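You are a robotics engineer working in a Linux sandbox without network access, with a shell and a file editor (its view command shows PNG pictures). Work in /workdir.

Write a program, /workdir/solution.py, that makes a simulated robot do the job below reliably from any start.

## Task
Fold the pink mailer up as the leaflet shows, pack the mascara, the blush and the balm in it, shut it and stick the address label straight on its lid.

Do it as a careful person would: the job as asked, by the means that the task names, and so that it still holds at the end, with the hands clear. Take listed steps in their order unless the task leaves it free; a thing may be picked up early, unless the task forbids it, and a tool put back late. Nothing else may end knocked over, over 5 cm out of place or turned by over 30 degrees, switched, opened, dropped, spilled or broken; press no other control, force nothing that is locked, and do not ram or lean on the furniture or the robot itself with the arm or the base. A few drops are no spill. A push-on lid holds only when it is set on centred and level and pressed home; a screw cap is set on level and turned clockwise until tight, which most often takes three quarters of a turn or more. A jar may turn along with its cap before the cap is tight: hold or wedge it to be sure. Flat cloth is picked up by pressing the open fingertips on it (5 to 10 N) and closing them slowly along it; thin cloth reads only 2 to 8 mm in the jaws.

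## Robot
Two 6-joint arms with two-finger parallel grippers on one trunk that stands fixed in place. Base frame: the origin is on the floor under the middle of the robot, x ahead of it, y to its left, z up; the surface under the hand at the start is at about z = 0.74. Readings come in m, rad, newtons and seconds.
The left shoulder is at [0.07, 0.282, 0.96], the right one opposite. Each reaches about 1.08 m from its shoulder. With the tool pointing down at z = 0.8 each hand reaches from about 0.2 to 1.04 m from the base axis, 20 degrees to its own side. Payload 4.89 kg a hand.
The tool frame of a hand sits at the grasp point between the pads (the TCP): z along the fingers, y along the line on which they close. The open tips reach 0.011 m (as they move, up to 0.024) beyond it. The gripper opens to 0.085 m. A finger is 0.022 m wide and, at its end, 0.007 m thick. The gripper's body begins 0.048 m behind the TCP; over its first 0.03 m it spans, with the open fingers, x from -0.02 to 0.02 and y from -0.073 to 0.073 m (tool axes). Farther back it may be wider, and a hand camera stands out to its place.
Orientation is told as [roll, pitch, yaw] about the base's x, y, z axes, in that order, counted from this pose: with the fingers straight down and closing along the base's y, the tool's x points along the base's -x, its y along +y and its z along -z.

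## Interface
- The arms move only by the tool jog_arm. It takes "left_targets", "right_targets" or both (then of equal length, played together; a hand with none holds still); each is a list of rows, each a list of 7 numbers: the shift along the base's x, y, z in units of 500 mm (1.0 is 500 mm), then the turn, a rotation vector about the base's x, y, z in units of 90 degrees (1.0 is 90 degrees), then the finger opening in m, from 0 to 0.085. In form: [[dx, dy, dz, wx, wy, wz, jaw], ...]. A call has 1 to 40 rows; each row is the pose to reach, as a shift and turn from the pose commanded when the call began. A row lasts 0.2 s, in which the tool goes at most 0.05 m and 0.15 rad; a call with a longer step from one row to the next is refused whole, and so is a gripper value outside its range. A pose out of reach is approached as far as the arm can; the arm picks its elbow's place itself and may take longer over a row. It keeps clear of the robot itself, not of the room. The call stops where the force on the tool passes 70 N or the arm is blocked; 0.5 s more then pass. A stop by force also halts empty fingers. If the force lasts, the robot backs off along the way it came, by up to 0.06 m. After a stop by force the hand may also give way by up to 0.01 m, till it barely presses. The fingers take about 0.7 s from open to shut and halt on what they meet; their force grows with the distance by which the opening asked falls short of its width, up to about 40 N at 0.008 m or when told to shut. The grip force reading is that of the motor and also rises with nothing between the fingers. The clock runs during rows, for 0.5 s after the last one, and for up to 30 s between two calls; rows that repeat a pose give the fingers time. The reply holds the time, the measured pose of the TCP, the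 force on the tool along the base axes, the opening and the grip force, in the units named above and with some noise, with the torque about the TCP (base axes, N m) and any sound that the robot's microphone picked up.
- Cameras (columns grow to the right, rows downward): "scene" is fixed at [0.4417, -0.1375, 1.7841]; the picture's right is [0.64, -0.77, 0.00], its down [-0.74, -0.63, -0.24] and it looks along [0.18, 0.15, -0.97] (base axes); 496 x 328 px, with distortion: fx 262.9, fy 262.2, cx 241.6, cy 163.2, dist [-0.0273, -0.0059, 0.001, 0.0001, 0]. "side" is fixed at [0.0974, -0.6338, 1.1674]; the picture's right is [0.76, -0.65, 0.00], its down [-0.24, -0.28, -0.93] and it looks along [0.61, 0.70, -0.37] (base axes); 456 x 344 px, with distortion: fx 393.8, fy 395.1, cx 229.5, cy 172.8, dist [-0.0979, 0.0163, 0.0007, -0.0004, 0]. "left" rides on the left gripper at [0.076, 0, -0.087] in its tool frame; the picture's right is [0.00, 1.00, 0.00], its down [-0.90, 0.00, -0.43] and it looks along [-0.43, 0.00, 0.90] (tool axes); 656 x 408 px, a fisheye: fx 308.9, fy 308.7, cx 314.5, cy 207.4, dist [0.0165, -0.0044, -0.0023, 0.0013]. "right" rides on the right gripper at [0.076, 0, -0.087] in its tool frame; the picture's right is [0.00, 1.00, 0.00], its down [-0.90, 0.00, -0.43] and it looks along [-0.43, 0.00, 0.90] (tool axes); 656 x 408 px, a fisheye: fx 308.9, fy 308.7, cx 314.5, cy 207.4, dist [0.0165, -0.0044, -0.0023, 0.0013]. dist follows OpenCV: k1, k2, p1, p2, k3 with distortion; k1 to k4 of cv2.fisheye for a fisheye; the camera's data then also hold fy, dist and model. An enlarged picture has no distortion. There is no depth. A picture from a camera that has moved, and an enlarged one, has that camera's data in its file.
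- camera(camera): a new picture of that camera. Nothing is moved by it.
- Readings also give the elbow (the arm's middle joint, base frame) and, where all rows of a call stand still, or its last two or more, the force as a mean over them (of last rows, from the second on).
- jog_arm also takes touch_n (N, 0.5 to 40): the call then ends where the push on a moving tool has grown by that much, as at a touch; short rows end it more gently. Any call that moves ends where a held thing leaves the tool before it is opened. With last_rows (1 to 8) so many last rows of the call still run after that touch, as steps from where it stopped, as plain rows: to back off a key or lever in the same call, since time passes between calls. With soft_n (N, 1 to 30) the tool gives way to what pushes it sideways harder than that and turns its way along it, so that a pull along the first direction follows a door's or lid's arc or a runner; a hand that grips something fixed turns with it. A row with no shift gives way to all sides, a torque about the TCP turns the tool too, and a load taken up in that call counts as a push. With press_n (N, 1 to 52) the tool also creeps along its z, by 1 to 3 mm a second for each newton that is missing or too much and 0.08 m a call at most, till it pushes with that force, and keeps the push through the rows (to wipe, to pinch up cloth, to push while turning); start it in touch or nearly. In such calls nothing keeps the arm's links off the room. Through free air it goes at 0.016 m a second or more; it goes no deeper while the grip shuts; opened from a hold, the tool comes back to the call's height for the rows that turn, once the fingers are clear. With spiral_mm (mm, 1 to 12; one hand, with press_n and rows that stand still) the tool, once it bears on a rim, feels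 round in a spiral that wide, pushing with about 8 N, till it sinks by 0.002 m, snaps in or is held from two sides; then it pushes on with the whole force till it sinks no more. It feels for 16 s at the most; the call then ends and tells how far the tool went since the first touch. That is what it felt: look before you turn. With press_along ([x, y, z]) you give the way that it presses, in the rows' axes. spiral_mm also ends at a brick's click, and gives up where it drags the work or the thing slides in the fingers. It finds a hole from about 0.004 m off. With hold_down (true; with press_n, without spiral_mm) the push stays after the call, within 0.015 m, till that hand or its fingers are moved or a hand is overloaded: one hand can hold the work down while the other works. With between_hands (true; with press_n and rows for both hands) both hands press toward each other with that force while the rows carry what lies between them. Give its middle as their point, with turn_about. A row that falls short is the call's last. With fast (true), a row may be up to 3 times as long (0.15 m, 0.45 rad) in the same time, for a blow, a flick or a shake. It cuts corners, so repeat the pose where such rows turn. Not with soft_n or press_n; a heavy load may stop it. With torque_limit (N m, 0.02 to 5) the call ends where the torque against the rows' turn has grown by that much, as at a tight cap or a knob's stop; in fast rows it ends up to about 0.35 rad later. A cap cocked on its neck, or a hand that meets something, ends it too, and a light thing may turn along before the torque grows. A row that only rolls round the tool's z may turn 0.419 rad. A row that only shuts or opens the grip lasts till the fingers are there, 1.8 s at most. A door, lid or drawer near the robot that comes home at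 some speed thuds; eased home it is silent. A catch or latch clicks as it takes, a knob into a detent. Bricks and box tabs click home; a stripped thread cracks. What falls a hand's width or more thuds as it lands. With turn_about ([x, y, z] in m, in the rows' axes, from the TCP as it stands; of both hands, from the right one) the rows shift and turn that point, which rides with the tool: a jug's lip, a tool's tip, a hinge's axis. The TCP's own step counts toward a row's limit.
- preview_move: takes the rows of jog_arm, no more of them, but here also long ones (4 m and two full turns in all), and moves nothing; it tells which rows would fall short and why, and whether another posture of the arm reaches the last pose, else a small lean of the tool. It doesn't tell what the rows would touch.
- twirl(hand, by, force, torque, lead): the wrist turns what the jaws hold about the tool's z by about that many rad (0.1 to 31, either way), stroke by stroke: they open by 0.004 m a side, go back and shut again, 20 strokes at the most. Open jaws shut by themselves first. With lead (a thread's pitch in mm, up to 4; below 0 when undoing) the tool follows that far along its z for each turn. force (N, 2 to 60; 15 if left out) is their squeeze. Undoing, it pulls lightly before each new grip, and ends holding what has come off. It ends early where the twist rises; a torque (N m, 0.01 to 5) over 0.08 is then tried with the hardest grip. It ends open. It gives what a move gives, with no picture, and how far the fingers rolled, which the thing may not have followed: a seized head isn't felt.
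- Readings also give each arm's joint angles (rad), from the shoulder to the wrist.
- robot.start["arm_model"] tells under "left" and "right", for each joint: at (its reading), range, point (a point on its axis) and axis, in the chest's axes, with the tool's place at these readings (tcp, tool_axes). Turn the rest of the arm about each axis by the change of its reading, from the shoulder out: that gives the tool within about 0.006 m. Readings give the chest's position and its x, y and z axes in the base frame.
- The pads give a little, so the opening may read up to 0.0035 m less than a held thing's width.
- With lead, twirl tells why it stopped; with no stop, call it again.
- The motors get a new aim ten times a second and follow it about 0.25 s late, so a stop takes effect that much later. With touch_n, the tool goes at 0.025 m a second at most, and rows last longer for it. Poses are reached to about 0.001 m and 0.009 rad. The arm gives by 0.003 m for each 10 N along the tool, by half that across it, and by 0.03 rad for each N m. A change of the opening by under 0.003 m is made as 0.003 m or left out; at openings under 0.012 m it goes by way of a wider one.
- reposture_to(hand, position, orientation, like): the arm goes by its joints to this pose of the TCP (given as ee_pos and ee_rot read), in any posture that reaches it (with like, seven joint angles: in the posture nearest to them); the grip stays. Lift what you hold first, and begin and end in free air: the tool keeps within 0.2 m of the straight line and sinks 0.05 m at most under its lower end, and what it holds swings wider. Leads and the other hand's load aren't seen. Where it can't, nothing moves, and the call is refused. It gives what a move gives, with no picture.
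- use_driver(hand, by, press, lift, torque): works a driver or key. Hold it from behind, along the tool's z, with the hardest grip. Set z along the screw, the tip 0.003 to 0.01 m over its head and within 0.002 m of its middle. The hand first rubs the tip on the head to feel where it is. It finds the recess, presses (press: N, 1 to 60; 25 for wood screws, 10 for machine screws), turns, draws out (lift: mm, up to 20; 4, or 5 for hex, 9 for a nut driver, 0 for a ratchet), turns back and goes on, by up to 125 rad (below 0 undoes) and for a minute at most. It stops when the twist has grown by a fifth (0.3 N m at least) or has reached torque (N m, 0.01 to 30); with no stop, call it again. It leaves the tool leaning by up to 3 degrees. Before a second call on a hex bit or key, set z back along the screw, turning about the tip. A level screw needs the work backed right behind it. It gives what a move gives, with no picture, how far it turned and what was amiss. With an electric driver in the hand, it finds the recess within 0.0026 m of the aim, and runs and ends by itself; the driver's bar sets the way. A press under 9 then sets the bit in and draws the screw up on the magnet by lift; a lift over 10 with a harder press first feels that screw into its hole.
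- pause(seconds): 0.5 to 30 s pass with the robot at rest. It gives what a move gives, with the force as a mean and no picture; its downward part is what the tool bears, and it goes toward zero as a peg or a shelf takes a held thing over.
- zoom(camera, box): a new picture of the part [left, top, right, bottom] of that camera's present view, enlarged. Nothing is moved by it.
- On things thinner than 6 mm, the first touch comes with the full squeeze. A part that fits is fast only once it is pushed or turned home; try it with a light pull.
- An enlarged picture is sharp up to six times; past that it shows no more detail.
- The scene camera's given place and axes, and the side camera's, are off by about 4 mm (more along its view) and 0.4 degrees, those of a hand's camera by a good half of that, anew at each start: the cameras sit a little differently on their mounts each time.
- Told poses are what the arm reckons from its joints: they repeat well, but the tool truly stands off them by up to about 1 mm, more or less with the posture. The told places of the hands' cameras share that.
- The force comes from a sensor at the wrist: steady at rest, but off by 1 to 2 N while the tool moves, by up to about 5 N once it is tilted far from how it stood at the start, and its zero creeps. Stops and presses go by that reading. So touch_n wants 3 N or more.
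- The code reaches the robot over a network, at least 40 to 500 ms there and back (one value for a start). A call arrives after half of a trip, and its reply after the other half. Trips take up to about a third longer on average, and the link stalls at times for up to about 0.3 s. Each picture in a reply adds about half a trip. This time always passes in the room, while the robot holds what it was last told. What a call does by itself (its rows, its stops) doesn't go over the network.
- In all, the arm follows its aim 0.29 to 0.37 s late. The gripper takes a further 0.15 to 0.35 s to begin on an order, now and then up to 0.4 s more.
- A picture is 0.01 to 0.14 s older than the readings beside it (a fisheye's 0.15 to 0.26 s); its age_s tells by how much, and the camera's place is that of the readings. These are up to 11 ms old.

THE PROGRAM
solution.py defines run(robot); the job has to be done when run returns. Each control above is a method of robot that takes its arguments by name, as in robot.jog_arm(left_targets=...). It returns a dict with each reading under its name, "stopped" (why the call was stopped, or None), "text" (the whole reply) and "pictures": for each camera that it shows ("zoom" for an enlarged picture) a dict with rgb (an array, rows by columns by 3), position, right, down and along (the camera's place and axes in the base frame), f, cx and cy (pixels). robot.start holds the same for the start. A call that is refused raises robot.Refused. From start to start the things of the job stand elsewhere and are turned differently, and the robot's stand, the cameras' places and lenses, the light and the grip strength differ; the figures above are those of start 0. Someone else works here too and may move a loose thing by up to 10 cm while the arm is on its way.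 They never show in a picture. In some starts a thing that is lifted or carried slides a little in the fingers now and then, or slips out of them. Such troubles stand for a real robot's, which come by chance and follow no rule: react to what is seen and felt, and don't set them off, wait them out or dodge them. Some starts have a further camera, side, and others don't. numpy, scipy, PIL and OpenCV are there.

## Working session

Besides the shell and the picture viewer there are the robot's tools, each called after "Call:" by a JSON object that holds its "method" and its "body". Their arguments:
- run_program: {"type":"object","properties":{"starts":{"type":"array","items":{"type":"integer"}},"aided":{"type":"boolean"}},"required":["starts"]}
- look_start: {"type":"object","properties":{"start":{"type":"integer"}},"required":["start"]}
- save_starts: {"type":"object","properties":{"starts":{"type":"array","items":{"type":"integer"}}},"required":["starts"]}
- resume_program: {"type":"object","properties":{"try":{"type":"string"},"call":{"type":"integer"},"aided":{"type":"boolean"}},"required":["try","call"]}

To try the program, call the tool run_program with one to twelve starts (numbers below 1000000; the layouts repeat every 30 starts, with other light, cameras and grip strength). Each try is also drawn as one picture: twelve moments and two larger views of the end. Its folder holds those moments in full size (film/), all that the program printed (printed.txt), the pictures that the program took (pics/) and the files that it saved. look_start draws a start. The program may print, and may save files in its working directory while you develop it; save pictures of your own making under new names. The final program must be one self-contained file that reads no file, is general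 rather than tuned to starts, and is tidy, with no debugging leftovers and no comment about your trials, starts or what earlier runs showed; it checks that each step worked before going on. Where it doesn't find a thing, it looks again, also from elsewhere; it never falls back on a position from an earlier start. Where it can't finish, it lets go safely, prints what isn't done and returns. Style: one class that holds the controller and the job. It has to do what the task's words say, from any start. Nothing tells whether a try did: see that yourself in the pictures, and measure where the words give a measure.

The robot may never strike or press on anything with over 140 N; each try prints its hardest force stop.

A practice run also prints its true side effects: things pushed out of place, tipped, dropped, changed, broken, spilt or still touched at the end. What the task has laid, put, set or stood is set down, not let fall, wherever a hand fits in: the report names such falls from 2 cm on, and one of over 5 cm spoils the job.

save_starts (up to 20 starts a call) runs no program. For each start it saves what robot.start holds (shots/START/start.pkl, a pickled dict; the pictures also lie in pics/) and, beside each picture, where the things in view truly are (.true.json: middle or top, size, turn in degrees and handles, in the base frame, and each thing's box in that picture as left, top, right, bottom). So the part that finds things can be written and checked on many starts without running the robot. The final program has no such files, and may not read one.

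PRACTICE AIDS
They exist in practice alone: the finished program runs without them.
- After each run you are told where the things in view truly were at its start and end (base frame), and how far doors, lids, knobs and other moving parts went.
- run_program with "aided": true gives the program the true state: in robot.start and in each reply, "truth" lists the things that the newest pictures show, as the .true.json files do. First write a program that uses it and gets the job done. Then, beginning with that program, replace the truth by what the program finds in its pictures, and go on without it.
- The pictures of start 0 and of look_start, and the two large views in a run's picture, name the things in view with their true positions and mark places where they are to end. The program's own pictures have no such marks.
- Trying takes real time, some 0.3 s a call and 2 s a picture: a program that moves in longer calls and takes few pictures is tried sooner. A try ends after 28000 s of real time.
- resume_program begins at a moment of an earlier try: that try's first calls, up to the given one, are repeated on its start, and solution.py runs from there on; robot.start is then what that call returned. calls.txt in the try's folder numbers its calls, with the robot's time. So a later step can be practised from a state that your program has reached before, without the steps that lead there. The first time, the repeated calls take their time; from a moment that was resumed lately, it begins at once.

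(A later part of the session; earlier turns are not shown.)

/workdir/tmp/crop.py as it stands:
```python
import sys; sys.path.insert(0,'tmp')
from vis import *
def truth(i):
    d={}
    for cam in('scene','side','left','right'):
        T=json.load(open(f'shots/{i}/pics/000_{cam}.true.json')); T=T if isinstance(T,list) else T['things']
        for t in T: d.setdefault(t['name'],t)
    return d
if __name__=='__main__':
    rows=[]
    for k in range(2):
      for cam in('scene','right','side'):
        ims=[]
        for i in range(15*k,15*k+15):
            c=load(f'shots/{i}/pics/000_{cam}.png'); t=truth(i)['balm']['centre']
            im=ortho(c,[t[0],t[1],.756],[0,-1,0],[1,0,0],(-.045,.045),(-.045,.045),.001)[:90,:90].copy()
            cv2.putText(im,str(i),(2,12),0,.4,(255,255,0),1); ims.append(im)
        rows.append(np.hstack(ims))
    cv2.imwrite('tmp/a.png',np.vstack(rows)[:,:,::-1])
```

```bash
cd /workdir; cat src/a_head.py src/b_motion.py
```

```text
"""Fold a mailer box, pack three cosmetics in it, shut it and stick the address label on its lid.

Lengths are in mm and angles in degrees. A place is (x, y, bearing) on the table, in the base frame.
Points of a thing are given in its own frame, with z counted from the table top. The mailer's frame
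sits in the middle of its base, with X to its right and Y toward its lid.
"""
import re

import cv2
import numpy as np
from scipy.optimize import least_squares
from scipy.spatial import cKDTree
from scipy.spatial.transform import Rotation

X, Y, Z = np.eye(3)
DOWN = np.diag([-1.0, 1.0, -1.0])
SIDE = {"left": -1, "right": 1}
OTHER = {"left": "right", "right": "left"}
OUTWARD = {"left": 180, "right": 0}

TABLE_TOP = 740
FACING = -90  # bearing of a thing whose front faces the robot
HIGH = 290  # fingertips at this height clear the upright lid
WORK_Y = 40  # the mailer is worked on here, between the wall and the label feeder
PACK_X = 625  # far enough out for the hands to lean toward the robot
PIVOT = np.array([0, 50, 0])  # middle of the flat mailer
LID_HINGE = np.array([0, 61.5, 64.7])
LID_LENGTH = 119
LID_TOP = 66

# Length, width, height, and the spot (X, Y) in the mailer; packed in this order.
ITEMS = {"blush": (66, 44, 17, (-2, 17)), "mascara": (95, 32, 18, (-56, 4)), "balm": (44, 44, 16, (52, -24))}
LABEL_SIZE = (91, 96)
FEEDER_SIZE = (120, 118)
FEEDER_TOP = 75
FEEDER_BEHIND_LABEL = 34.5


def sin(degrees):
    return np.sin(np.radians(degrees))


def cos(degrees):
    return np.cos(np.radians(degrees))


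def wrap(degrees, period=360):
    return (degrees + period / 2) % period - period / 2


def turn(axis, degrees):
    return Rotation.from_rotvec(np.radians(degrees) * np.asarray(axis, float)).as_matrix()


def heading(degrees):
    return np.array([cos(degrees), sin(degrees), 0])


def forward(degrees):
    """Direction tipped from straight up toward the mailer's front."""
    return np.array([0, -sin(degrees), cos(degrees)])


def to_base(place, points):
    return np.asarray(points, float) @ turn(Z, place[2]).T + [place[0], place[1], TABLE_TOP]


def to_local(place, points):
    return (np.asarray(points, float) - [place[0], place[1], TABLE_TOP]) @ turn(Z, place[2])


def outline(corners, z=0.0):
    """Points every few mm round a level polygon."""
    corners = np.array([(x, y, z) for x, y in corners])
    sides = zip(corners, np.roll(corners, -1, axis=0))
    return np.vstack([np.linspace(a, b, int(np.linalg.norm(b - a) / 4) + 1, endpoint=False) for a, b in sides])


def rectangle(size, z=0.0, y=0.0):
    return outline(np.array([(-1, -1), (1, -1), (1, 1), (-1, 1)]) * size / 2 + (0, y), z)


def mailer_panels():
    """Name -> (parent, point on the hinge, direction away from the hinge, outline) of the flat mailer."""
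    def across(half):
        return half + [(-x, y) for x, y in half[::-1]]

    def along(half):
        return half + [(x, -y) for x, y in half[::-1]]

    ear = [(99.5, 64.5), (157, 64.5), (157, 106), (133, 120), (99.5, 122)]
    wing = [(93 + w, 127 + w * w / 55) for w in np.linspace(0, 53, 8)] + [(146, 219), (93, 237)]
    tuck_corner = [(67.5 + 20 * cos(a), 281.5 + 20 * sin(a)) for a in range(0, 91, 15)]
    front = [(2, -113), (8, -116), (11, -124), (100, -124), (100, -61.5)]
    inner = [(173, 58), (234, 56), (234, 43), (237, 41), (237, 23), (234, 21)]
    panels = {
        "base": (None, 0, Y, across([(103, -61.5), (103, 61.5)])),
        "front wall": ("base", 61.5, -Y, across(front)),
        "back wall": ("base", 61.5, Y, across([(100, 61.5), (100, 125)])),
        "lid": ("back wall", 125, Y, across([(93, 125), (93, 244)])),
        "tuck flap": ("lid", 244, Y, across([(87.5, 244)] + tuck_corner)),
    }
    for side, sign in SIDE.items():
        for name, parent, hinge, corners in (
                ("front ear", "front wall", 99.5, [(x, -y) for x, y in ear]),
                ("back ear", "back wall", 99.5, ear),
                ("lid wing", "lid", 93, wing),
                ("outer wall", "base", 103, along([(103, 63), (166.5, 63)])),
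                ("wall top", f"{side} outer wall", 166.5, along([(166.5, 61), (173, 59)])),
                ("inner wall", f"{side} wall top", 173, along(inner))):
            panels[f"{side} {name}"] = (parent, hinge, sign * X, [(sign * x, y) for x, y in corners])
    return {name: (parent, hinge * away + 1.2 * Z, away, outline(corners, 1.2))
            for name, (parent, hinge, away, corners) in panels.items()}


PANELS = mailer_panels()


class MailerJob:
    """Controller and job. A step that goes wrong raises RuntimeError; the caller looks and tries again."""

    def __init__(self, robot):
        self.robot = robot
        self.reply = robot.start
        self.aim = {hand: self.measured(hand) for hand in SIDE}
        self.jaw = {hand: min(85, self.width(hand)) for hand in SIDE}
        self.clicks = 0
        self.mounts = {camera: np.zeros(6) for camera in ("scene", "left", "right")}
        self.places = {}
        self.folds = dict.fromkeys(PANELS, 0.0)
        self.table_edge = None

    # ------------------------------------------------------------------ moving

    def measured(self, hand):
        axes = Rotation.from_euler("xyz", self.reply[f"{hand}_ee_rot"]).as_matrix() @ DOWN
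        return np.array(self.reply[f"{hand}_ee_pos"]) * 1000, axes

    def width(self, hand):
        return self.reply[f"{hand}_gripper_width"] * 1000

    def load(self, hand):
        """Force with which the hand presses down."""
        return self.reply[f"{hand}_wrist_force"][2]

    @staticmethod
    def overhang(jaw):
        """How far the fingertips reach beyond the grasp point at this opening."""
        return np.interp(jaw or 0, [0, 15, 30, 50, 70, 85], [24, 24.3, 23.3, 21, 16.2, 11])

    def fingertip(self, hand):
        position, axes = self.measured(hand)
        return to_local(self.places["mailer"], position + axes[:, 2] * self.overhang(self.width(hand)))

    def oriented(self, tip, wrist, camera, jaw=None, place=None):
        """Pose with the fingertips at tip, and the wrist and the camera in the given directions."""
        place = self.places["mailer"] if place is None else place
        camera = camera - wrist * (camera @ wrist)
        camera = camera / np.linalg.norm(camera)
        axes = turn(Z, place[2]) @ np.column_stack([camera, np.cross(camera, wrist), -wrist])
        return to_base(place, tip) - axes[:, 2] * self.overhang(jaw), axes, jaw

    def pose(self, tip, cam=-90, lean=(0, 0), jaw=None, place=None):
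        """Pose of an upright hand with its camera at bearing cam, then leant (toward bearing, by degrees)."""
        tilt = turn(heading(lean[0] + 90), lean[1])
        return self.oriented(tip, tilt @ Z, tilt @ heading(cam), jaw, place)

    def raised(self, hand, by, jaw=None):
        position, axes = self.aim[hand]
        return position + by * Z, axes, jaw

    def aside(self, hand, cam=-90):
        return self.pose((SIDE[hand] * 240, -30, HIGH), cam, jaw=0)

    def rows(self, paths, step, swing):
        """Cut the hands' lists of poses into rows that keep in step with each other."""
        rows = {hand: [(*self.aim[hand], self.jaw[hand])] for hand in paths}
        for index in range(max(map(len, paths.values()))):
            legs = {}
            for hand, path in paths.items():
                position, axes, jaw = path[min(index, len(path) - 1)]
                start, start_axes, start_jaw = rows[hand][-1]
                spin = Rotation.from_matrix(axes @ start_axes.T).as_rotvec()
                legs[hand] = position - start, spin, start_jaw if jaw is None else jaw
            count = int(np.ceil(max(max(np.linalg.norm(shift) / step, np.linalg.norm(spin) / swing, 1)
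                                    for shift, spin, _ in legs.values())))
            for hand, (shift, spin, jaw) in legs.items():
                start, start_axes, _ = rows[hand][-1]
                rows[hand] += [(start + shift * t, Rotation.from_rotvec(spin * t).as_matrix() @ start_axes, jaw)
                               for t in np.arange(1, count + 1) / count]
        return {hand: poses[1:] for hand, poses in rows.items()}

    def targets(self, hand, rows):
        start, start_axes = self.aim[hand]
        return [[*((position - start) / 500).tolist(),
                 *(Rotation.from_matrix(axes @ start_axes.T).as_rotvec() / (np.pi / 2)).tolist(),
                 float(jaw) / 1000] for position, axes, jaw in rows]

    def move(self, paths, step=40, swing=0.13, rest=0, carrying=False, **options):
        """Take each hand through a pose or a list of poses. Tells whether a touch ended the move."""
        paths = {hand: path if isinstance(path, list) else [path] for hand, path in paths.items()}
        rows = {hand: poses + poses[-1:] * rest for hand, poses in self.rows(paths, step, swing).items()}
        done, total = 0, max(map(len, rows.values()))
        while done < total:
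            part = {hand: poses[done:done + 40] for hand, poses in rows.items()}
            targets = {f"{hand}_targets": self.targets(hand, poses) for hand, poses in part.items()}
            self.reply = self.robot.jog_arm(**targets, **options)
            self.clicks += "".join(re.findall(r"heard:.*", self.reply["text"])).count("click")
            stopped = self.reply["stopped"]
            misses = [self.settle(hand, poses[-1], stopped or "press_n" in options)
                      for hand, poses in part.items()]
            if not stopped:
                if max(misses) > 22:
                    raise RuntimeError("a pose was out of reach")
                done += 40
            elif "left the tool" in stopped and not carrying:
                # Fingers that only push a flap are taken for holding it.
                done += max(1, int(re.search(r"row (\d+)", stopped).group(1)) - 1)
            elif "touch_n" in options and "changed" in stopped:
                return True
            else:
                raise RuntimeError(stopped)
        return False

    def settle(self, hand, pose, interrupted):
        """Note where the hand is aimed after a call, and tell by how much it missed the pose."""
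        position, axes, self.jaw[hand] = pose
        miss = np.linalg.norm(self.measured(hand)[0] - position)
        free = np.linalg.norm(self.reply[f"{hand}_wrist_force"]) < 2.5
        adrift = interrupted or miss > 22 or (free and miss > 1.6)
        self.aim[hand] = self.measured(hand) if adrift else (position, axes)
        return miss

    def grip(self, hands, jaw, rest=2):
        self.move({hand: self.raised(hand, 0, jaw) for hand in hands}, rest=rest)

    def hold_down(self, hand, x, y, lean, cam=-90):
        """Pin the card to the table with shut fingertips; the push stays on until let_go."""
        spots = [self.pose((x, y, z), cam, lean, jaw=0) for z in (HIGH, 8 + 5.4 * sin(lean[1]))]
        self.move({hand: spots}, rest=1)
        self.move({hand: self.raised(hand, 0)}, rest=6, press_n=25, press_along=[0, 0, -1], hold_down=True)
        if self.load(hand) < 12 or not -3 < self.fingertip(hand)[2] < 11:
            raise RuntimeError("the card is not pinned to the table")

    def let_go(self, hand):
        self.move({hand: self.raised(hand, 45)}, rest=1)
        self.aim[hand] = self.measured(hand)

    def rise(self, hands=tuple(SIDE)):
        """Lift the hands straight up, clear of everything on the table."""
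        gaps = {hand: TABLE_TOP + HIGH - self.aim[hand][0][2] for hand in hands}
        paths = {hand: self.raised(hand, gap) for hand, gap in gaps.items() if gap > 30}
        if paths:
            self.move(paths)

    def back_off(self):
        """Draw both hands out along their fingers after a mishap, the one that holds the work last."""
        for hand in sorted(SIDE, key=self.load):
            position, axes = self.aim[hand]
            if position[2] < TABLE_TOP + HIGH - 30:
                if self.width(hand) > 1.5:
                    self.grip([hand], min(85, self.width(hand) + 14))
                self.move({hand: (position - 70 * axes[:, 2], axes, None)}, step=15, rest=1)
                self.aim[hand] = self.measured(hand)
        self.rise()
```

```bash
cd /workdir; cat src/c_vision.py; cat tmp/t1.py
```

```text
    # ------------------------------------------------------------------ seeing

    def picture(self, camera):
        return self.developed(camera, self.robot.camera(camera=camera)["pictures"][camera])

    @staticmethod
    def developed(camera, shot):
        """Add a map for each colour that is looked for, scaled so that 1 is the threshold."""
        image = cv2.GaussianBlur(np.asarray(shot["rgb"], np.float32), (0, 0), 0.8) + 2
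        pixels = image[::4, ::4].reshape(-1, 3)
        pixels = pixels[pixels.max(axis=1) < 250]
        chroma, cast = np.log(pixels[:, ::2] / pixels[:, 1:2]), np.zeros(2)
        for width in (0.2, 0.12, 0.06, 0.06):
            weight = pixels[:, 1] ** 2 * np.exp(-((chroma - cast) ** 2).sum(axis=1) / (2 * width ** 2))
            cast = weight @ chroma / weight.sum()
        red, green, blue = np.moveaxis(image / np.exp([cast[0], 0, cast[1]]).astype(np.float32), -1, 0)
        total = red + green + blue + 30
        light = green / np.float32(np.percentile(green, 80))
        pink = (red - green - 1.5 * np.maximum(green - blue, 0)) / total / 0.042
        maps = {"light": light, "mailer": pink, "label": light / 0.55, "stuck label": 2 - pink,
                "mascara": np.minimum(red - green, green - blue) / total / 0.033,
                "blush": (green - np.maximum(red, blue)) / total / 0.03,
                "balm": (blue - np.maximum(red, green)) / total / 0.04}
        return {**shot, "camera": camera, "maps": maps, "eye": np.array(shot["position"]) * 1000,
                "axes": np.column_stack([shot["right"], shot["down"], shot["along"]])}

    def project(self, picture, points):
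        mount = self.mounts[picture["camera"]]
        rays = (points - picture["eye"]) @ picture["axes"] - mount[:3]
        x, y, z = np.moveaxis(rays + np.cross(rays, np.radians(mount[3:])), -1, 0)
        if picture.get("model") == "fisheye":
            radius = np.maximum(np.hypot(x, y), 1e-6)
            angle = np.minimum(np.arctan2(radius, z), 1.6)
            scale = angle * np.polyval([*picture["dist"][::-1], 1], angle ** 2) / radius
            u, v = x * scale, y * scale
        else:
            k1, k2, p1, p2, k3 = picture.get("dist", np.zeros(5))
            x, y = x / np.maximum(z, 1), y / np.maximum(z, 1)
            square = np.minimum(x * x + y * y, 2)
            scale = np.polyval([k3, k2, k1, 1], square)
            u = x * scale + 2 * p1 * x * y + p2 * (square + 2 * x * x)
            v = y * scale + 2 * p2 * x * y + p1 * (square + 2 * y * y)
        return np.stack([picture["f"] * u + picture["cx"], picture.get("fy", picture["f"]) * v + picture["cy"]], -1)

    @staticmethod
    def sample(image, pixels, beyond=np.nan):
        pixels = pixels.astype(np.float32)
        return cv2.remap(image, pixels[..., 0], pixels[..., 1], cv2.INTER_LINEAR, borderValue=beyond)

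    @staticmethod
    def filled(shape, polygons):
        mask = np.zeros(shape, np.uint8)
        for polygon in polygons:
            cv2.fillPoly(mask, [np.round(polygon * 16).astype(np.int32)], 1, shift=4)
        return mask

    def faces(self, name, place, eye, folds=None):
        """Outlines, in the base frame, that together cover a thing as it is seen from eye."""
        if name == "mailer":
            return self.mailer_faces(place, eye, folds or self.folds)
        if name not in ITEMS:
            return [to_base(place, rectangle(LABEL_SIZE, FEEDER_TOP if name == "label" else LID_TOP - 1))]
        length, width, height, _ = ITEMS[name]
        if length == width:
            rim = np.array([heading(a) * width / 2 for a in range(0, 360, 10)])
        else:
            rim = rectangle((width, length))
        return [to_base(place, rim + z * Z) for z in np.linspace(0, height, 4)]

    @staticmethod
    def mailer_faces(place, eye, folds):
        frames, faces = {None: (turn(Z, place[2]), to_base(place, np.zeros(3)))}, []
        for name, (parent, hinge, away, rim) in PANELS.items():
            axes, origin = frames[parent]
            folded = axes @ turn(np.cross(away, Z), folds[name])
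            origin = origin + (axes - folded) @ hinge
            frames[name] = folded, origin
            face, normal = rim @ folded.T + origin, folded[:, 2]
            faces.append(face + 1.3 * normal * np.sign((eye - face[0]) @ normal))
        return faces

    def spot(self, name, pictures, bearings):
        """Search the whole table for a thing's shape and colour. Gives its rough place and how well it fits."""
        cell = 4
        height = FEEDER_TOP if name == "label" else ITEMS[name][2] if name in ITEMS else 2
        rows, columns = np.mgrid[-560:600:cell, 280:1080:cell]
        grid = np.stack([columns, rows, np.full(rows.shape, TABLE_TOP + height)], -1)
        half = 75 if name == "mailer" else 30
        best = (0, None)
        for picture in pictures:
            found = np.clip(self.sample(picture["maps"][name], self.project(picture, grid), 0) - 0.5, 0, 1)
            if name == "label":
                found[np.isnan(self.sample(picture["maps"][name], self.project(picture, grid)))] = 0.5
            eye = picture["eye"]
            near = self.places.get(name, eye)[:2] if name == "mailer" else eye[:2]
            for bearing in bearings:
                place = (*near, bearing)
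                shadows = [eye + (face - eye) * (TABLE_TOP + height - eye[2]) / (face[:, 2:] - eye[2])
                           for face in self.faces(name, place, eye)]
                inside = self.filled((2 * half + 1,) * 2, [(face[:, :2] - near) / cell + half for face in shadows])
                if name == "label":
                    top = rectangle(FEEDER_SIZE, y=FEEDER_BEHIND_LABEL) @ turn(Z, bearing).T
                    around = self.filled(inside.shape, [top[:, :2] / cell + half]) > inside
                else:
                    around = cv2.dilate(inside, np.ones((9, 9), np.uint8)) > inside
                kernel = (inside / inside.sum() - around / around.sum()).astype(np.float32)
                score = cv2.filter2D(found, -1, kernel, borderType=cv2.BORDER_REPLICATE)
                index = np.unravel_index(score.argmax(), score.shape)
                if score[index] > best[0]:
                    best = score[index], np.array([*grid[index][:2], bearing], float)
        return best[1], best[0]

    def edges(self, name, picture, faces, reach):
        """Match the outline of the faces with the nearest edges of the thing's colour in the picture.

        Gives the indices of the matched points, the edge and its normal at each, and how many were in view.
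        """
        polygons = [self.project(picture, face) for face in faces]
        mask = self.filled(picture["maps"][name].shape, polygons).astype(np.float32)
        pixels = np.vstack(polygons)
        normals = np.vstack([np.roll(p, -1, axis=0) - np.roll(p, 1, axis=0) for p in polygons])[:, ::-1] * (1, -1)
        normals /= np.linalg.norm(normals, axis=1, keepdims=True) + 1e-9
        ahead, behind = self.sample(mask, pixels[:, None] + normals[:, None] * [[2], [-2]]).T
        index = np.flatnonzero(np.abs(ahead - behind) > 0.9)
        if not len(index):
            return index, pixels[index], normals[index], 0
        pixels, normals = pixels[index], normals[index] * np.sign(behind - ahead)[index, None]
        offsets = np.arange(-reach - 4, reach + 5)
        rays = pixels[:, None] + normals[:, None] * offsets[:, None]
        colour = self.sample(picture["maps"][name], rays) - 1
        lit = self.sample(picture["maps"]["light"], rays) > (0.22 if name != "label" else 0)
        before, after = colour[:, 3:-4], colour[:, 4:-3]
        falls = ((before > 0) & (after <= 0) & (colour[:, 1:-6] > 0) & (colour[:, 6:-1] < 0) & (colour[:, 7:] < 0)
                 & lit[:, 7:])
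        crossing = np.where(falls, offsets[3:-4] + before / np.where(falls, before - after, 1), np.inf)
        nearest = crossing[np.arange(len(index)), np.abs(crossing).argmin(axis=1)]
        hit = np.isfinite(nearest)
        in_view = (lit[:, reach + 8] & (lit[:, reach] | (colour[:, reach] > 0))) | hit
        return index[hit], pixels[hit] + normals[hit] * nearest[hit, None], normals[hit], in_view.sum()

    def fit(self, name, faces, guess, spread, pictures, reaches=(24, 12, 6, 3)):
        """Adjust the values that faces(values, eye) takes until its outline lies on the edges in the pictures.

        Gives the values and the share of the outline in view that lies on an edge.
        """
        guess, spread = np.array(guess, float), np.array(spread, float)
        values = guess

        def misses(values, matches):
            return np.concatenate([
                ((self.project(picture, np.vstack(faces(values, picture["eye"]))[index]) - edge) * normal).sum(1)
                for picture, (index, edge, normal, _) in zip(pictures, matches)])

        def errors(values, matches, scale):
            miss = misses(values, matches) / scale
            return np.r_[np.sign(miss) * np.sqrt(np.log1p(miss ** 2)), 2 * (values - guess) / spread]

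        for reach in reaches:
            matches = [self.edges(name, picture, faces(values, picture["eye"]), reach) for picture in pictures]
            values = least_squares(errors, values, x_scale=spread, max_nfev=8, args=(matches, reach / 3)).x
        in_view = sum(match[3] for match in matches)
        return values, (np.abs(misses(values, matches)) < 2).sum() / max(in_view, 30)

    def read_fold(self, panel, pictures):
        """Take for a crease the angle at which the mailer covers the pink in the pictures best."""
        def agreement(angle):
            total = -3 * abs(angle - self.folds[panel])
            for picture in pictures:
                maps = picture["maps"]
                faces = self.faces("mailer", self.places["mailer"], picture["eye"], {**self.folds, panel: angle})
                mask = self.filled(maps["light"].shape, [self.project(picture, face) for face in faces]) > 0
                pink = maps["mailer"][mask] > 1
                total += pink.sum() - (~pink & (maps["light"][mask] > 0.22)).sum()
            return total

        self.folds[panel] = max([self.folds[panel], *range(-40 if panel == "lid" else 0, 101, 10)], key=agreement)

    def fit_mailer(self, pictures, panels):
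        def faces(values, eye):
            return self.faces("mailer", values[:3], eye, {**self.folds, **dict(zip(panels, values[3:]))})

        guess = [*self.places["mailer"], *(self.folds[panel] for panel in panels)]
        values, share = self.fit("mailer", faces, guess, [30, 30, 15] + [6] * len(panels), pictures)
        self.places["mailer"] = values[:3]
        self.folds.update(zip(panels, values[3:]))
        return share

    def view_mailer(self, cam=None):
        """Pictures from both hands, from high above the mailer's left and right."""
        place = (*to_base(self.places["mailer"], PIVOT)[:2], FACING)
        self.rise()
        self.move({hand: self.pose((sign * (115 if cam is None else 150), 0, HIGH), cam or OUTWARD[hand], jaw=85,
                                   place=place) for hand, sign in SIDE.items()}, rest=2)
        return [self.picture(hand) for hand in SIDE]

    def inspect(self, *changed):
        """Measure where the mailer is and how its creases stand; those named may be far from the expected."""
        expected = dict(self.folds)
        for _ in range(3):
            pictures = self.view_mailer()
            for panel in changed:
                self.read_fold(panel, pictures)
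            loose = [panel for panel in PANELS if panel in changed or 5 < abs(self.folds[panel]) != 90]
            if self.fit_mailer(pictures, loose) > 0.6:
                return pictures
            self.folds.update(expected)
            self.search("mailer")
        raise RuntimeError("the mailer does not look as expected")

    def overview(self, x=500):
        """Pictures of the whole table, with the hands out to the sides."""
        self.rise()
        self.move({hand: self.pose((sign * 340, 0, 330), jaw=85, place=(x, 0, FACING))
                   for hand, sign in SIDE.items()}, rest=2)
        return [self.picture(camera) for camera in self.mounts]

    def search(self, *names):
        """Find things roughly, wherever they are on the table."""
        bearings = {"mailer": range(-180, 180, 5), "label": range(-150, -29, 5), "balm": [FACING]}
        for x in (500, 650, 800):
            pictures = self.overview(x)
            for name in names:
                place, score = self.spot(name, pictures[:1] if name == "mailer" else pictures,
                                         bearings.get(name, range(-180, 0, 10)))
                if score > 0.45:
                    self.places[name] = place
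                    names = [other for other in names if other != name]
            if not names:
                return
        raise RuntimeError("not found: " + ", ".join(names))

    def calibrate(self, pictures):
        """Learn from several views of the flat mailer how the hand cameras sit on their mounts."""
        def faces(values, eye):
            self.mounts.update(left=values[3:9], right=values[9:])
            return self.faces("mailer", values[:3], eye)

        guess = [*self.places["mailer"], *np.zeros(12)]
        values, share = self.fit("mailer", faces, guess, [30, 30, 15] + [2, 2, 2, 0.2, 0.2, 0.2] * 2, pictures)
        good = share > 0.7
        self.mounts.update(left=values[3:9] * good, right=values[9:] * good)
        self.places["mailer"] = values[:3]
        return good

    def find_table_edge(self, pictures):
        """The table's front edge runs along y; the floor in front of it is darker."""
        xs, ys = np.arange(300, 620), np.arange(-400, 450, 5)
        grid = np.stack([*np.meshgrid(xs, ys), np.full((len(ys), len(xs)), TABLE_TOP)], -1)
        steps = []
        for picture in pictures:
            pixels = self.project(picture, grid)
            light = np.log(self.sample(picture["maps"]["light"], pixels))
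            light[(light < np.log(0.15)) | (self.sample(picture["maps"]["mailer"], pixels) > 0.5)] = np.nan
            steps.append(light[:, 4:] - light[:, :-4])
        steps = np.vstack(steps)
        seen = np.isfinite(steps).sum(axis=0) > 40
        profile = np.zeros(len(seen))
        profile[seen] = np.nanmedian(steps[:, seen], axis=0)
        if profile.max() < 0.08:
            raise RuntimeError("the table's edge is not in view")
        peak = np.flatnonzero(profile > 0.6 * profile.max())
        peak = peak[peak > peak[-1] - 8]
        self.table_edge = np.average(xs[2:-2][peak], weights=profile[peak])

import sys,pickle,time; sys.path.insert(0,'tmp')
exec(open('src/a_head.py').read()+open('src/b_motion.py').read()+open('src/c_vision.py').read())
from crop import truth
class R: pass
for i in eval(sys.argv[1]):
    r=R(); r.start=pickle.load(open(f'shots/{i}/start.pkl','rb')); j=MailerJob(r); T=truth(i); t0=time.time()
    P=[j.developed(c,r.start['pictures'][c]) for c in('scene','left','right')]
    o=[]
    for n,tn,b,per,off in(('mailer','pink mailer',range(-180,180,5),360,0),('label','address label',range(-150,-29,5),360,0),('balm','balm',[0],1,0),('mascara','mascara',range(-180,0,10),180,90),('blush','blush',range(-180,0,10),180,90)):
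        p,s=j.spot(n,P[:1] if n=='mailer' else P,b); t=T[tn]; j.places[n]=p
        o.append(f"{n[:4]} {s:.2f} ({p[0]-t['centre'][0]*1000:.0f},{p[1]-t['centre'][1]*1000:.0f},{wrap(p[2]-t['yaw']-off,per):.0f})")
    t=T['pink mailer']; sh=j.fit_mailer(P[1:],[]); p=j.places['mailer']
    try: j.find_table_edge(P[1:])
    except RuntimeError: j.table_edge=0
    print(i,' '.join(o),f"fit {sh:.2f} ({p[0]-t['centre'][0]*1000:.1f},{p[1]-t['centre'][1]*1000:.1f},{wrap(p[2]-t['yaw']):.1f}) e{j.table_edge:.0f} {time.time()-t0:.1f}s")
```

```bash
cd /workdir; cat core.py exp.py
```

```text
import numpy as np, cv2, time, re
from scipy.spatial.transform import Rotation as Rot
DOWN=np.diag([-1.,1.,-1.])
TIP=0.024
def unit(v):
    v=np.asarray(v,float); return v/np.linalg.norm(v)
def rot(axis,deg): return Rot.from_rotvec(unit(axis)*np.radians(deg)).as_matrix()
X,Y,Z=np.eye(3)
class Base:
    def __init__(s,robot):
        s.robot=robot; s.last=robot.start
        s.cmd={}; s.jaw={}
        for h in('left','right'):
            s.sync(h); s.jaw[h]=float(np.clip(s.last[h+'_gripper_width'],0,.085))
            if s.jaw[h]<0.004: s.jaw[h]=0.
        s.o=np.zeros(3); s.M=np.eye(3)
    def meas(s,h):
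        return np.array(s.last[h+'_ee_pos']),Rot.from_euler('xyz',s.last[h+'_ee_rot']).as_matrix()@DOWN
    def sync(s,h): s.cmd[h]=s.meas(h)
    def frame(s,x,y,yaw,z=0.74):
        s.o=np.array([x,y,z]); s.M=rot(Z,yaw)
    def pose(s,p,cam=-90,lean=(0,0),jaw=None,tip=TIP):
        """tip at p (mm, mailer frame); cam = bearing of camera side; lean=(bearing the hand leans to, deg)"""
        R=rot(Z,cam+180)@DOWN
        b=np.radians(lean[0]); R=rot([-np.sin(b),np.cos(b),0],lean[1])@R
        R=s.M@R
        return (s.o+s.M@(np.array(p)/1000.)-R[:,2]*tip,R,jaw)
    def where(s,h,tip=TIP):
        p,R=s.meas(h); return s.M.T@(p+R[:,2]*tip-s.o)*1000
    def force(s,h): return s.M.T@np.array(s.last[h+'_wrist_force'])
    def move(s,left=None,right=None,step=0.04,turn=0.13,rest=0,carrying=False,**kw):
        paths={h:(k if isinstance(k,list) else [k]) for h,k in(('left',left),('right',right)) if k is not None}
        n=max(len(k) for k in paths.values())
        at={h:(*s.cmd[h],s.jaw[h]) for h in paths}; rows={h:[] for h in paths}
        for i in range(n):
            leg={}
            for h,k in paths.items():
                p,R,j=k[min(i,len(k)-1)]
                leg[h]=(p-at[h][0],Rot.from_matrix(R@at[h][1].T).as_rotvec(),at[h][2] if j is None else j)
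            m=int(np.ceil(max(max(np.linalg.norm(d)/step,np.linalg.norm(w)/turn,1) for d,w,_ in leg.values())))
            for h,(d,w,j) in leg.items():
                p,R,_=at[h]
                rows[h]+=[(p+d*t/m,Rot.from_rotvec(w*t/m).as_matrix()@R,j) for t in range(1,m+1)]
                at[h]=rows[h][-1]
        for h in rows: rows[h]+=rows[h][-1:]*rest
        total=len(next(iter(rows.values())))
        a=0
        while a<total:
            args={}
            for h in rows:
                p0,R0=s.cmd[h]
                args[h+'_targets']=[[*map(float,(p-p0)/.5),*map(float,Rot.from_matrix(R@R0.T).as_rotvec()/(np.pi/2)),float(j)] for p,R,j in rows[h][a:a+40]]
            s.last=s.robot.jog_arm(**args,**kw)
            if 'held thing left' in (s.last['stopped'] or '') and not carrying:
                print('RESUME'); a+=max(1,int(re.search(r'row (\d+)',s.last['stopped']).group(1))-1)
                for h in rows: s.sync(h)
                continue
            for h in rows:
                p,R,s.jaw[h]=rows[h][a:a+40][-1]; s.cmd[h]=(p,R)
                if s.last['stopped'] or 'press_n' in kw or 'soft_n' in kw: s.sync(h)
                else:
                    off=np.linalg.norm(s.meas(h)[0]-p); free=np.linalg.norm(s.last[h+'_wrist_force'])<2.5
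                    if off>0.015: print('SHORT',h,np.round((s.meas(h)[0]-p)*1000),s.last[h+'_joint angles'])
                    if off>0.015 or (free and off>0.0016): s.sync(h)
            if s.last['stopped']: break
            a+=40
        return s.last['stopped']
    def shift(s,h,d,jaw=None):
        p,R=s.cmd[h]; return (p+s.M@np.array(d)/1000.,R,jaw)
    # ---- dev
    def log(s,tag='',hands=('left','right')):
        t=[f"{tag} t={s.last['t']:.0f}"]
        for h in hands: t.append(f"{h[0].upper()}{np.round(s.where(h),1).tolist()} F{np.round(s.force(h),1).tolist()} w{s.last[h+'_gripper_width']*1000:.1f}")
        if s.last['stopped']: t.append('STOP '+s.last['stopped'][:70])
        for l in s.last['text'].split('\n'):
            if 'sound' in l or 'click' in l or 'short' in l or 'heard' in l: t.append(l[:110])
        print(' '.join(t).replace(', ',','))
    def truth(s,tag='',full=False,only=''):
        T=s.last.get('truth') or []
        o=[]
        for t in T:
            n=t['name']
            if n=='pink mailer': o.append(f"M{t['centre'][0]*1000:.0f},{t['centre'][1]*1000:.0f},{t['yaw']:.0f}"+(f" tilt{t['tilt']}" if t['tilt'] else ''))
            elif 'now' in t:
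                if (full or abs(t['now'])>0.5) and (not only or any(k in n for k in only.split())): o.append(''.join(w[0] for w in n.split()[2:-1]).upper()+n.split()[-1][:4]+f"={t['now']:.0f}")
        print(' ',tag,' '.join(o))
    def look(s,cam,box=None):
        s.last={**s.last,**(s.robot.zoom(camera=cam,box=box) if box else s.robot.camera(camera=cam))}
        return s.last['pictures']['zoom' if box else cam]
    def locate(s):
        T={t['name']:t for t in s.last['truth']}; m=T['pink mailer']; s.frame(*m['centre'][:2],m['yaw'])
    def hold(s,h,n,rest=6):
        s.move(**{h:s.shift(h,[0,0,0])},rest=rest,press_n=n,press_along=[0,0,-1],hold_down=True)
EDGE=0.445
SG={'left':-1,'right':1}
OTHER={'left':'right','right':'left'}
def rad(a): return np.radians(a)
class Job(Base):
    def out(s,h,deg): return (0 if h=='right' else 180,deg)
    def loc(s):
        s.look('scene'); s.locate()
    def yaw(s): return np.degrees(np.arctan2(s.M[1,0],s.M[0,0]))
    def away(s,h):
        w=s.where(h)
        s.move(**{h:[s.shift(h,[0,0,max(1,60-w[2])]),s.pose([SG[h]*230,-20,200],jaw=0)]})
    def press(s,h,x,y,lean=0,n=25,cam=-90):
        L=lean if isinstance(lean,tuple) else s.out(h,lean)
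        s.move(**{h:[s.pose([x,y,90],cam,L,jaw=0),s.pose([x,y,8+5.4*np.sin(rad(L[1]))],cam,L)]},rest=1)
        s.hold(h,n)
    def slide(s,x,y,yaw,at=(0,50),r=85):
        pts=lambda z:{h:s.pose([at[0]+SG[h]*r,at[1],z],lean=s.out(h,8),jaw=0) for h in SG}
        s.move(**pts(90)); s.move(**pts(10)); s.move(**pts(-1),step=0.004,rest=1); s.log('press')
        o0,y0=s.o.copy(),s.yaw(); path={h:[] for h in SG}
        for t in np.linspace(0,1,11)[1:]:
            s.frame(*(o0[:2]+(np.array([x,y])-o0[:2])*t),y0+(yaw-y0)*t)
            for h,p in pts(-1).items(): path[h].append(p)
        s.move(**path,step=0.01,rest=1); s.log('slid'); s.move(**pts(30)); s.truth()
    def front(s):
        s.move(left=s.pose([-150,-100,120],jaw=0))
        s.press('right',5,40,lean=(90,20),cam=0)
        def push(a):
            le=np.interp(a,[30,90],[25,0]); g=rad(le); A=rad(a)
            t=np.array([0,np.sin(A),np.cos(A)]); e=np.array([0,-np.cos(A),np.sin(A)])
            corner=np.array([0,np.cos(g),np.sin(g)])*5.5
            c=np.array([-28,-61.5,1.2])-t*1.2
            if a>90: return s.pose(c+e*51-corner,cam=180)
            return s.pose(c+e*62.5-corner+np.interp(a,[0,90],[24,12])*np.array([0,np.sin(g),-np.cos(g)]),cam=180,lean=(-90,le))
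        s.move(left=[s.pose([-28,-155,40],cam=180,lean=(-90,25)),s.pose([-28,-145,-38],cam=180,lean=(-90,25))])
        s.move(left=[push(a) for a in range(-12,140,6)],rest=2,step=0.02); s.log('front'); s.truth()
        s.move(left=[push(a) for a in (120,100)]+[s.pose([-28,-75,100],cam=180)])
        s.move(right=s.shift('right',[0,0,80])); s.truth()
    def back(s):
        L=s.out('left',52); e=(s.M.T@(np.array([EDGE,s.o[1],s.o[2]])-s.o))[1]*1000; print('edge',e)
        grip=lambda z,t=0,y=0,x=0:s.pose([x,e+y,z],cam=-90,lean=(-90,t),jaw=0)
        s.move(left=[s.pose([-150,100,140],cam=-45,lean=s.out('left',25)),s.pose([-185,190,50],0,L)],right=[s.shift('right',[0,0,20]),grip(60)])
        s.move(right=grip(10)); s.move(right=grip(-5),step=0.005,rest=1)
        s.move(right=grip(-5,22),turn=0.05,rest=1); s.log('tilt'); s.truth()
        def push(a,y=0):
            A=rad(a); e=np.array([0,np.cos(A),np.sin(A)]); t=np.array([0,-np.sin(A),np.cos(A)])
            off=1.5+13*np.sin(A)+max(31*np.cos(A),-9*np.cos(A))
            return s.pose(np.array([-122,61.5+y,1.2])+e*137-t*off,0,L)
        s.move(left=[s.pose([-170,192,13],0,L),s.pose([-122,192,13],0,L),push(20)]); s.truth('under'); s.look('side',[130,70,330,220])
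        s.move(right=[grip(-5,10),grip(30,10)],turn=0.05,step=0.01); s.truth('let go')
        s.move(right=grip(30,15,40,-20)); s.move(right=grip(-3,15,40,-20),step=0.008,rest=1); s.log('held');s.truth(); s.loc()
        s.move(left=[push(a) for a in np.linspace(20,98,10)],rest=2); s.log(95); s.truth(); s.look('side')
        s.move(left=[push(a) for a in np.linspace(95,40,5)]); s.move(left=s.shift('left',[-60,0,0]),right=s.shift('right',[0,-20,100])); s.truth()
    def back2(s):
        def push(a):
            A=rad(a); e=np.array([0,np.cos(A),np.sin(A)]); t=np.array([0,-np.sin(A),np.cos(A)]); c=np.array([20,61.5,1.2])
            le=np.interp(a,[40,80],[15,0]); g=rad(le); face=np.array([0,np.cos(g),-np.sin(g)])*11; down=-np.array([0,np.sin(g),np.cos(g)])
            return s.pose((c+e*240+down*22 if a<90 else c+e*218)-t*1.5+face,lean=(90,le))
        s.move(left=[s.pose([-190,230,240],-45,s.out('left',25)),s.pose([-20,280,240],lean=(90,15)),s.pose([20,290,150],lean=(90,15)),push(35)])
        s.press('right',158,12,42); s.truth('held')
        for a0,a1 in((35,90),(90,120),(120,142)):
            s.move(left=[push(a) for a in np.linspace(a0,a1,8)],rest=2); s.log(a1); s.truth()
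        s.look('side',[0,60,240,260])
        s.move(left=[push(a) for a in np.linspace(142,62,8)]); s.move(left=s.shift('left',[0,0,70])); s.truth(); s.look('side')
    def touch(s,p,n,cam,lean):
        R=s.M.T@s.pose(p,cam,lean)[1]
        return s.pose(p-n*(1.5+11*abs(R[:,0]@n)+5.4*abs(R[:,1]@n)),cam,lean)
    def ear(s,h,sy,w):
        sx=SG[h]; w=rad(w); e=np.array([0,sy*np.cos(w),np.sin(w)]); t=np.array([0,-sy*np.sin(w),np.cos(w)]); L=s.out(h,40)
        def push(a,r=38):
            A=rad(a); d=sx*X*np.cos(A)+t*np.sin(A); n=-sx*X*np.sin(A)+t*np.cos(A)
            return s.touch(np.array([sx*99.5,sy*61.5,1.2])+e*36+d*r,n,-90,L)
        s.move(**{h:[s.pose([sx*200,sy*60,70],lean=L),s.pose([sx*185,sy*120,40],lean=L),push(-30)]})
        s.move(**{h:[push(a) for a in range(-10,141,10)]},rest=2); s.log('ear',[h]); s.truth()
        s.move(**{h:[push(a) for a in range(120,50,-20)]+[s.pose([sx*170,sy*45,60],lean=L)]}); s.truth()
    def face(s,a,b,d):
        A=rad(a); B=rad(a+b); H=rad(a+min(99,b*np.interp(b,[60,125],[.6,.8]))); u=lambda q:np.array([np.cos(q),np.sin(q)])
        return np.array([103,1.2])+63.5*u(A)+6.5*u(H)+d*u(B)+1.5*u(B-np.pi/2)
    def liftp(s,h,a,y=-44):
        sx=SG[h]; A=rad(a); le=np.interp(a,[10,75],[45,10]); g=rad(le)
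        edge=np.array([103+134*np.cos(A)+1.5*np.sin(A),1.2+134*np.sin(A)-1.5*np.cos(A)])
        p=edge-np.interp(a,[75,95],[28,40])*np.array([np.sin(g),np.cos(g)])+13*np.array([np.cos(g),-np.sin(g)])
        return s.pose([sx*p[0],np.interp(a,[30,70],[y,-20]),p[1]],lean=(90-sx*100,le),jaw=0)
    def lift(s,h,to=75):
        sx=SG[h]; V=lambda x,y,z:np.array([sx*x,y,z]); L=(90-sx*100,45)
        s.move(**{h:[s.pose(V(200,-44,130),lean=L,jaw=0),s.pose(V(280,-44,40),lean=L),s.pose(V(270,-44,-40),lean=L),s.liftp(h,-8)]})
        s.move(**{h:[s.liftp(h,a) for a in range(0,to+1,5)]}); s.log('lift',[h]); s.truth(only='wall top')
    def crease(s,h):
        sx=SG[h]
        def shut(a,b):
            c=s.face(a,b,46); return s.pose([sx*(c[0]+5.4),-20,c[1]],lean=s.out(h,12))
        s.move(**{h:[shut(90,b) for b in range(0,81,10)]},rest=1); s.log('creased',[h]); s.truth(only='wall top')
        s.move(**{h:[shut(80,60),shut(65,40),shut(50,20),s.pose([sx*190,-20,150],lean=s.out(h,12))]})
    def rollp(s,h,a,b):
        sx=SG[h]
        c=s.face(a,b,np.interp(b,[80,140,160,180],[42,55,56,51])); x=c[0]+np.interp(b,[70,100],[5,0]); jaw=float(np.clip(104.7-x,9.5,64)) if b>85 else 64
        return s.pose([sx*(x+jaw/2),np.interp(b,[90,150],[-15,-28]),c[1]],jaw=jaw/1000,tip=reach(jaw))
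    def nudge(s,h):
        sx=SG[h]; L=s.out(h,10)
        s.move(**{h:[s.pose([sx*70,-135,150],lean=L),s.pose([sx*40,-130,40],lean=L),s.pose([sx*40,-84,40],lean=L),s.pose([sx*40,-130,40],lean=L),s.pose([sx*70,-135,150],lean=L)]})
        L=s.out(h,20)
        s.move(**{h:[s.pose([sx*180,0,260],lean=L),s.pose([sx*60,215,260],lean=L),s.pose([sx*50,215,200],lean=L),s.pose([sx*50,115,215],lean=L),s.pose([sx*50,200,205],lean=L),s.pose([sx*60,200,260],lean=L),s.pose([sx*200,-10,220],lean=L)]}); s.truth('nudged',only='wall')
    def over(s,h):
        sx=SG[h]
        path=[s.pose([sx*260,-44,160],lean=s.out(h,35),jaw=0),s.pose([sx*270,-44,30],lean=s.out(h,40))]+[s.liftp(h,a) for a in range(10,76,10)]
        s.move(**{h:path+[s.rollp(h,a,b) for a,b in((80,15),(86,28),(88,40),(88,52),(90,65),(90,80))]}); s.log('over'); s.truth(only='wall top')
    def roll(s,h):
        for bs in((95,110,125),(135,145,152,158,164),(170,175,180)):
            s.move(**{h:[s.rollp(h,90,b) for b in bs]},step=0.004); s.log(f"{bs[-1]} g{s.last[h+'_grasp_force']}",[h]); s.truth(only='wall top')
            if s.force(h)[2]>8 or s.last['stopped'] or (bs[-1]==125 and s.last[h+'_grasp_force']>5): return 1
        s.move(**{h:s.shift(h,[0,0,0],0.006)},rest=4); s.log(f"sq g{s.last[h+'_grasp_force']}",[h]); s.truth(only='wall top')
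    def seat(s,h):
        o=OTHER[h]; sx=SG[h]; L=lambda le:(90+sx*97,le); x=s.where(h)[0]; w=s.where(o)
        s.move(**{o:[s.shift(o,[0,0,110-w[2]]),s.pose([-sx*50,-5,130],lean=L(25),jaw=0),s.pose([sx*10,15,110],lean=L(60)),s.pose([x-sx*20,30,88],lean=L(60)),s.pose([x+sx*0,30,79],lean=L(60))]}); s.log('above')
        for z in (63,58):
            s.move(**{o:s.pose([x+sx*0,30,z],lean=L(60))},step=0.003); s.log(z); s.truth(only='wall top')
        s.move(**{h:s.shift(h,[0,0,0],0.025)},rest=3); s.log('open',[h]); s.truth(only='wall top')
        s.move(**{o:[s.shift(o,[0,0,25]),s.pose([-sx*60,0,140],lean=L(40))]}); s.move(**{h:s.shift(h,[0,0,90])}); s.look('side',[60,110,300,280]); s.truth()
    def upright(s,h):
        sx=SG[h]; cam=90-90*sx
        at=lambda z,j,x=114,le=0:s.pose([sx*x,0,z],cam=cam,lean=(-90,le),jaw=j/1000,tip=reach(j))
        s.move(**{h:[at(110,80),at(74,80)]},rest=1)
        s.move(**{h:[at(62,80),at(59,66,110,1),at(55,54,105,2),at(50,40,102,3),at(45,28,101,4),at(42,26,101,4)]},rest=1,step=0.002); s.log('upright',[h]); s.truth(only='wall')
    def item(s,name):
        t=[t for t in s.last['truth'] if t['name']==name][0]; return t
    def pinch(s,h,y=0,z=38):
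        sx=SG[h]; at=lambda z,j:s.pose([sx*99.7,y,z],jaw=j)
        s.move(**{h:[at(130,.035),at(z,.035)]}); s.move(**{h:at(z,0)},rest=2); s.log('pinch',[h])
    def carry(s,h,x,y,yaw):
        p,R=s.cmd[h]; q=s.M.T@(p-s.o); Q=s.M.T@R; s.frame(x,y,yaw)
        s.move(**{h:(s.o+s.M@q,s.M@Q,None)},step=0.02,rest=1); s.log('carried',[h])
    def pack(s,h,t,w,x):
        keep=s.o,s.M; yaw=t['yaw']
        if t['name']=='balm': yaw=0
        yaw=(yaw+90)%180-90
        s.frame(*t['centre'][:2],yaw-90)
        at=lambda z,j:s.pose([0,0,z],jaw=j/1000,tip=reach(j))
        s.move(**{h:[at(150,w+24),at(7,w+24)]}); s.move(**{h:at(7,w-2.5)},rest=3); s.log(f"grip {s.last[h+'_grasp_force']}",[h])
        s.move(**{h:at(140,w-2.5)}); s.o,s.M=keep
        le=abs(x)/55*13; L=(0 if x<0 else 180,le)
        put=lambda z,j:s.pose([x,-3,z],lean=L,jaw=j/1000,tip=reach(j))
        z=2.7+7+w/2*np.sin(rad(le))+0.5
        s.move(**{h:[put(140,w-2.5),put(40,w-2.5)]}); s.move(**{h:put(z,w-2.5)},step=0.015,rest=1); s.log('put',[h])
        s.move(**{h:put(z,w+5)},rest=2); s.move(**{h:[put(130,w+5)]}); s.log('out',[h])
def reach(j): return np.interp(j,[0,15,30,50,70,85],[23.8,24.3,23.3,21,16.2,11])/1000
```

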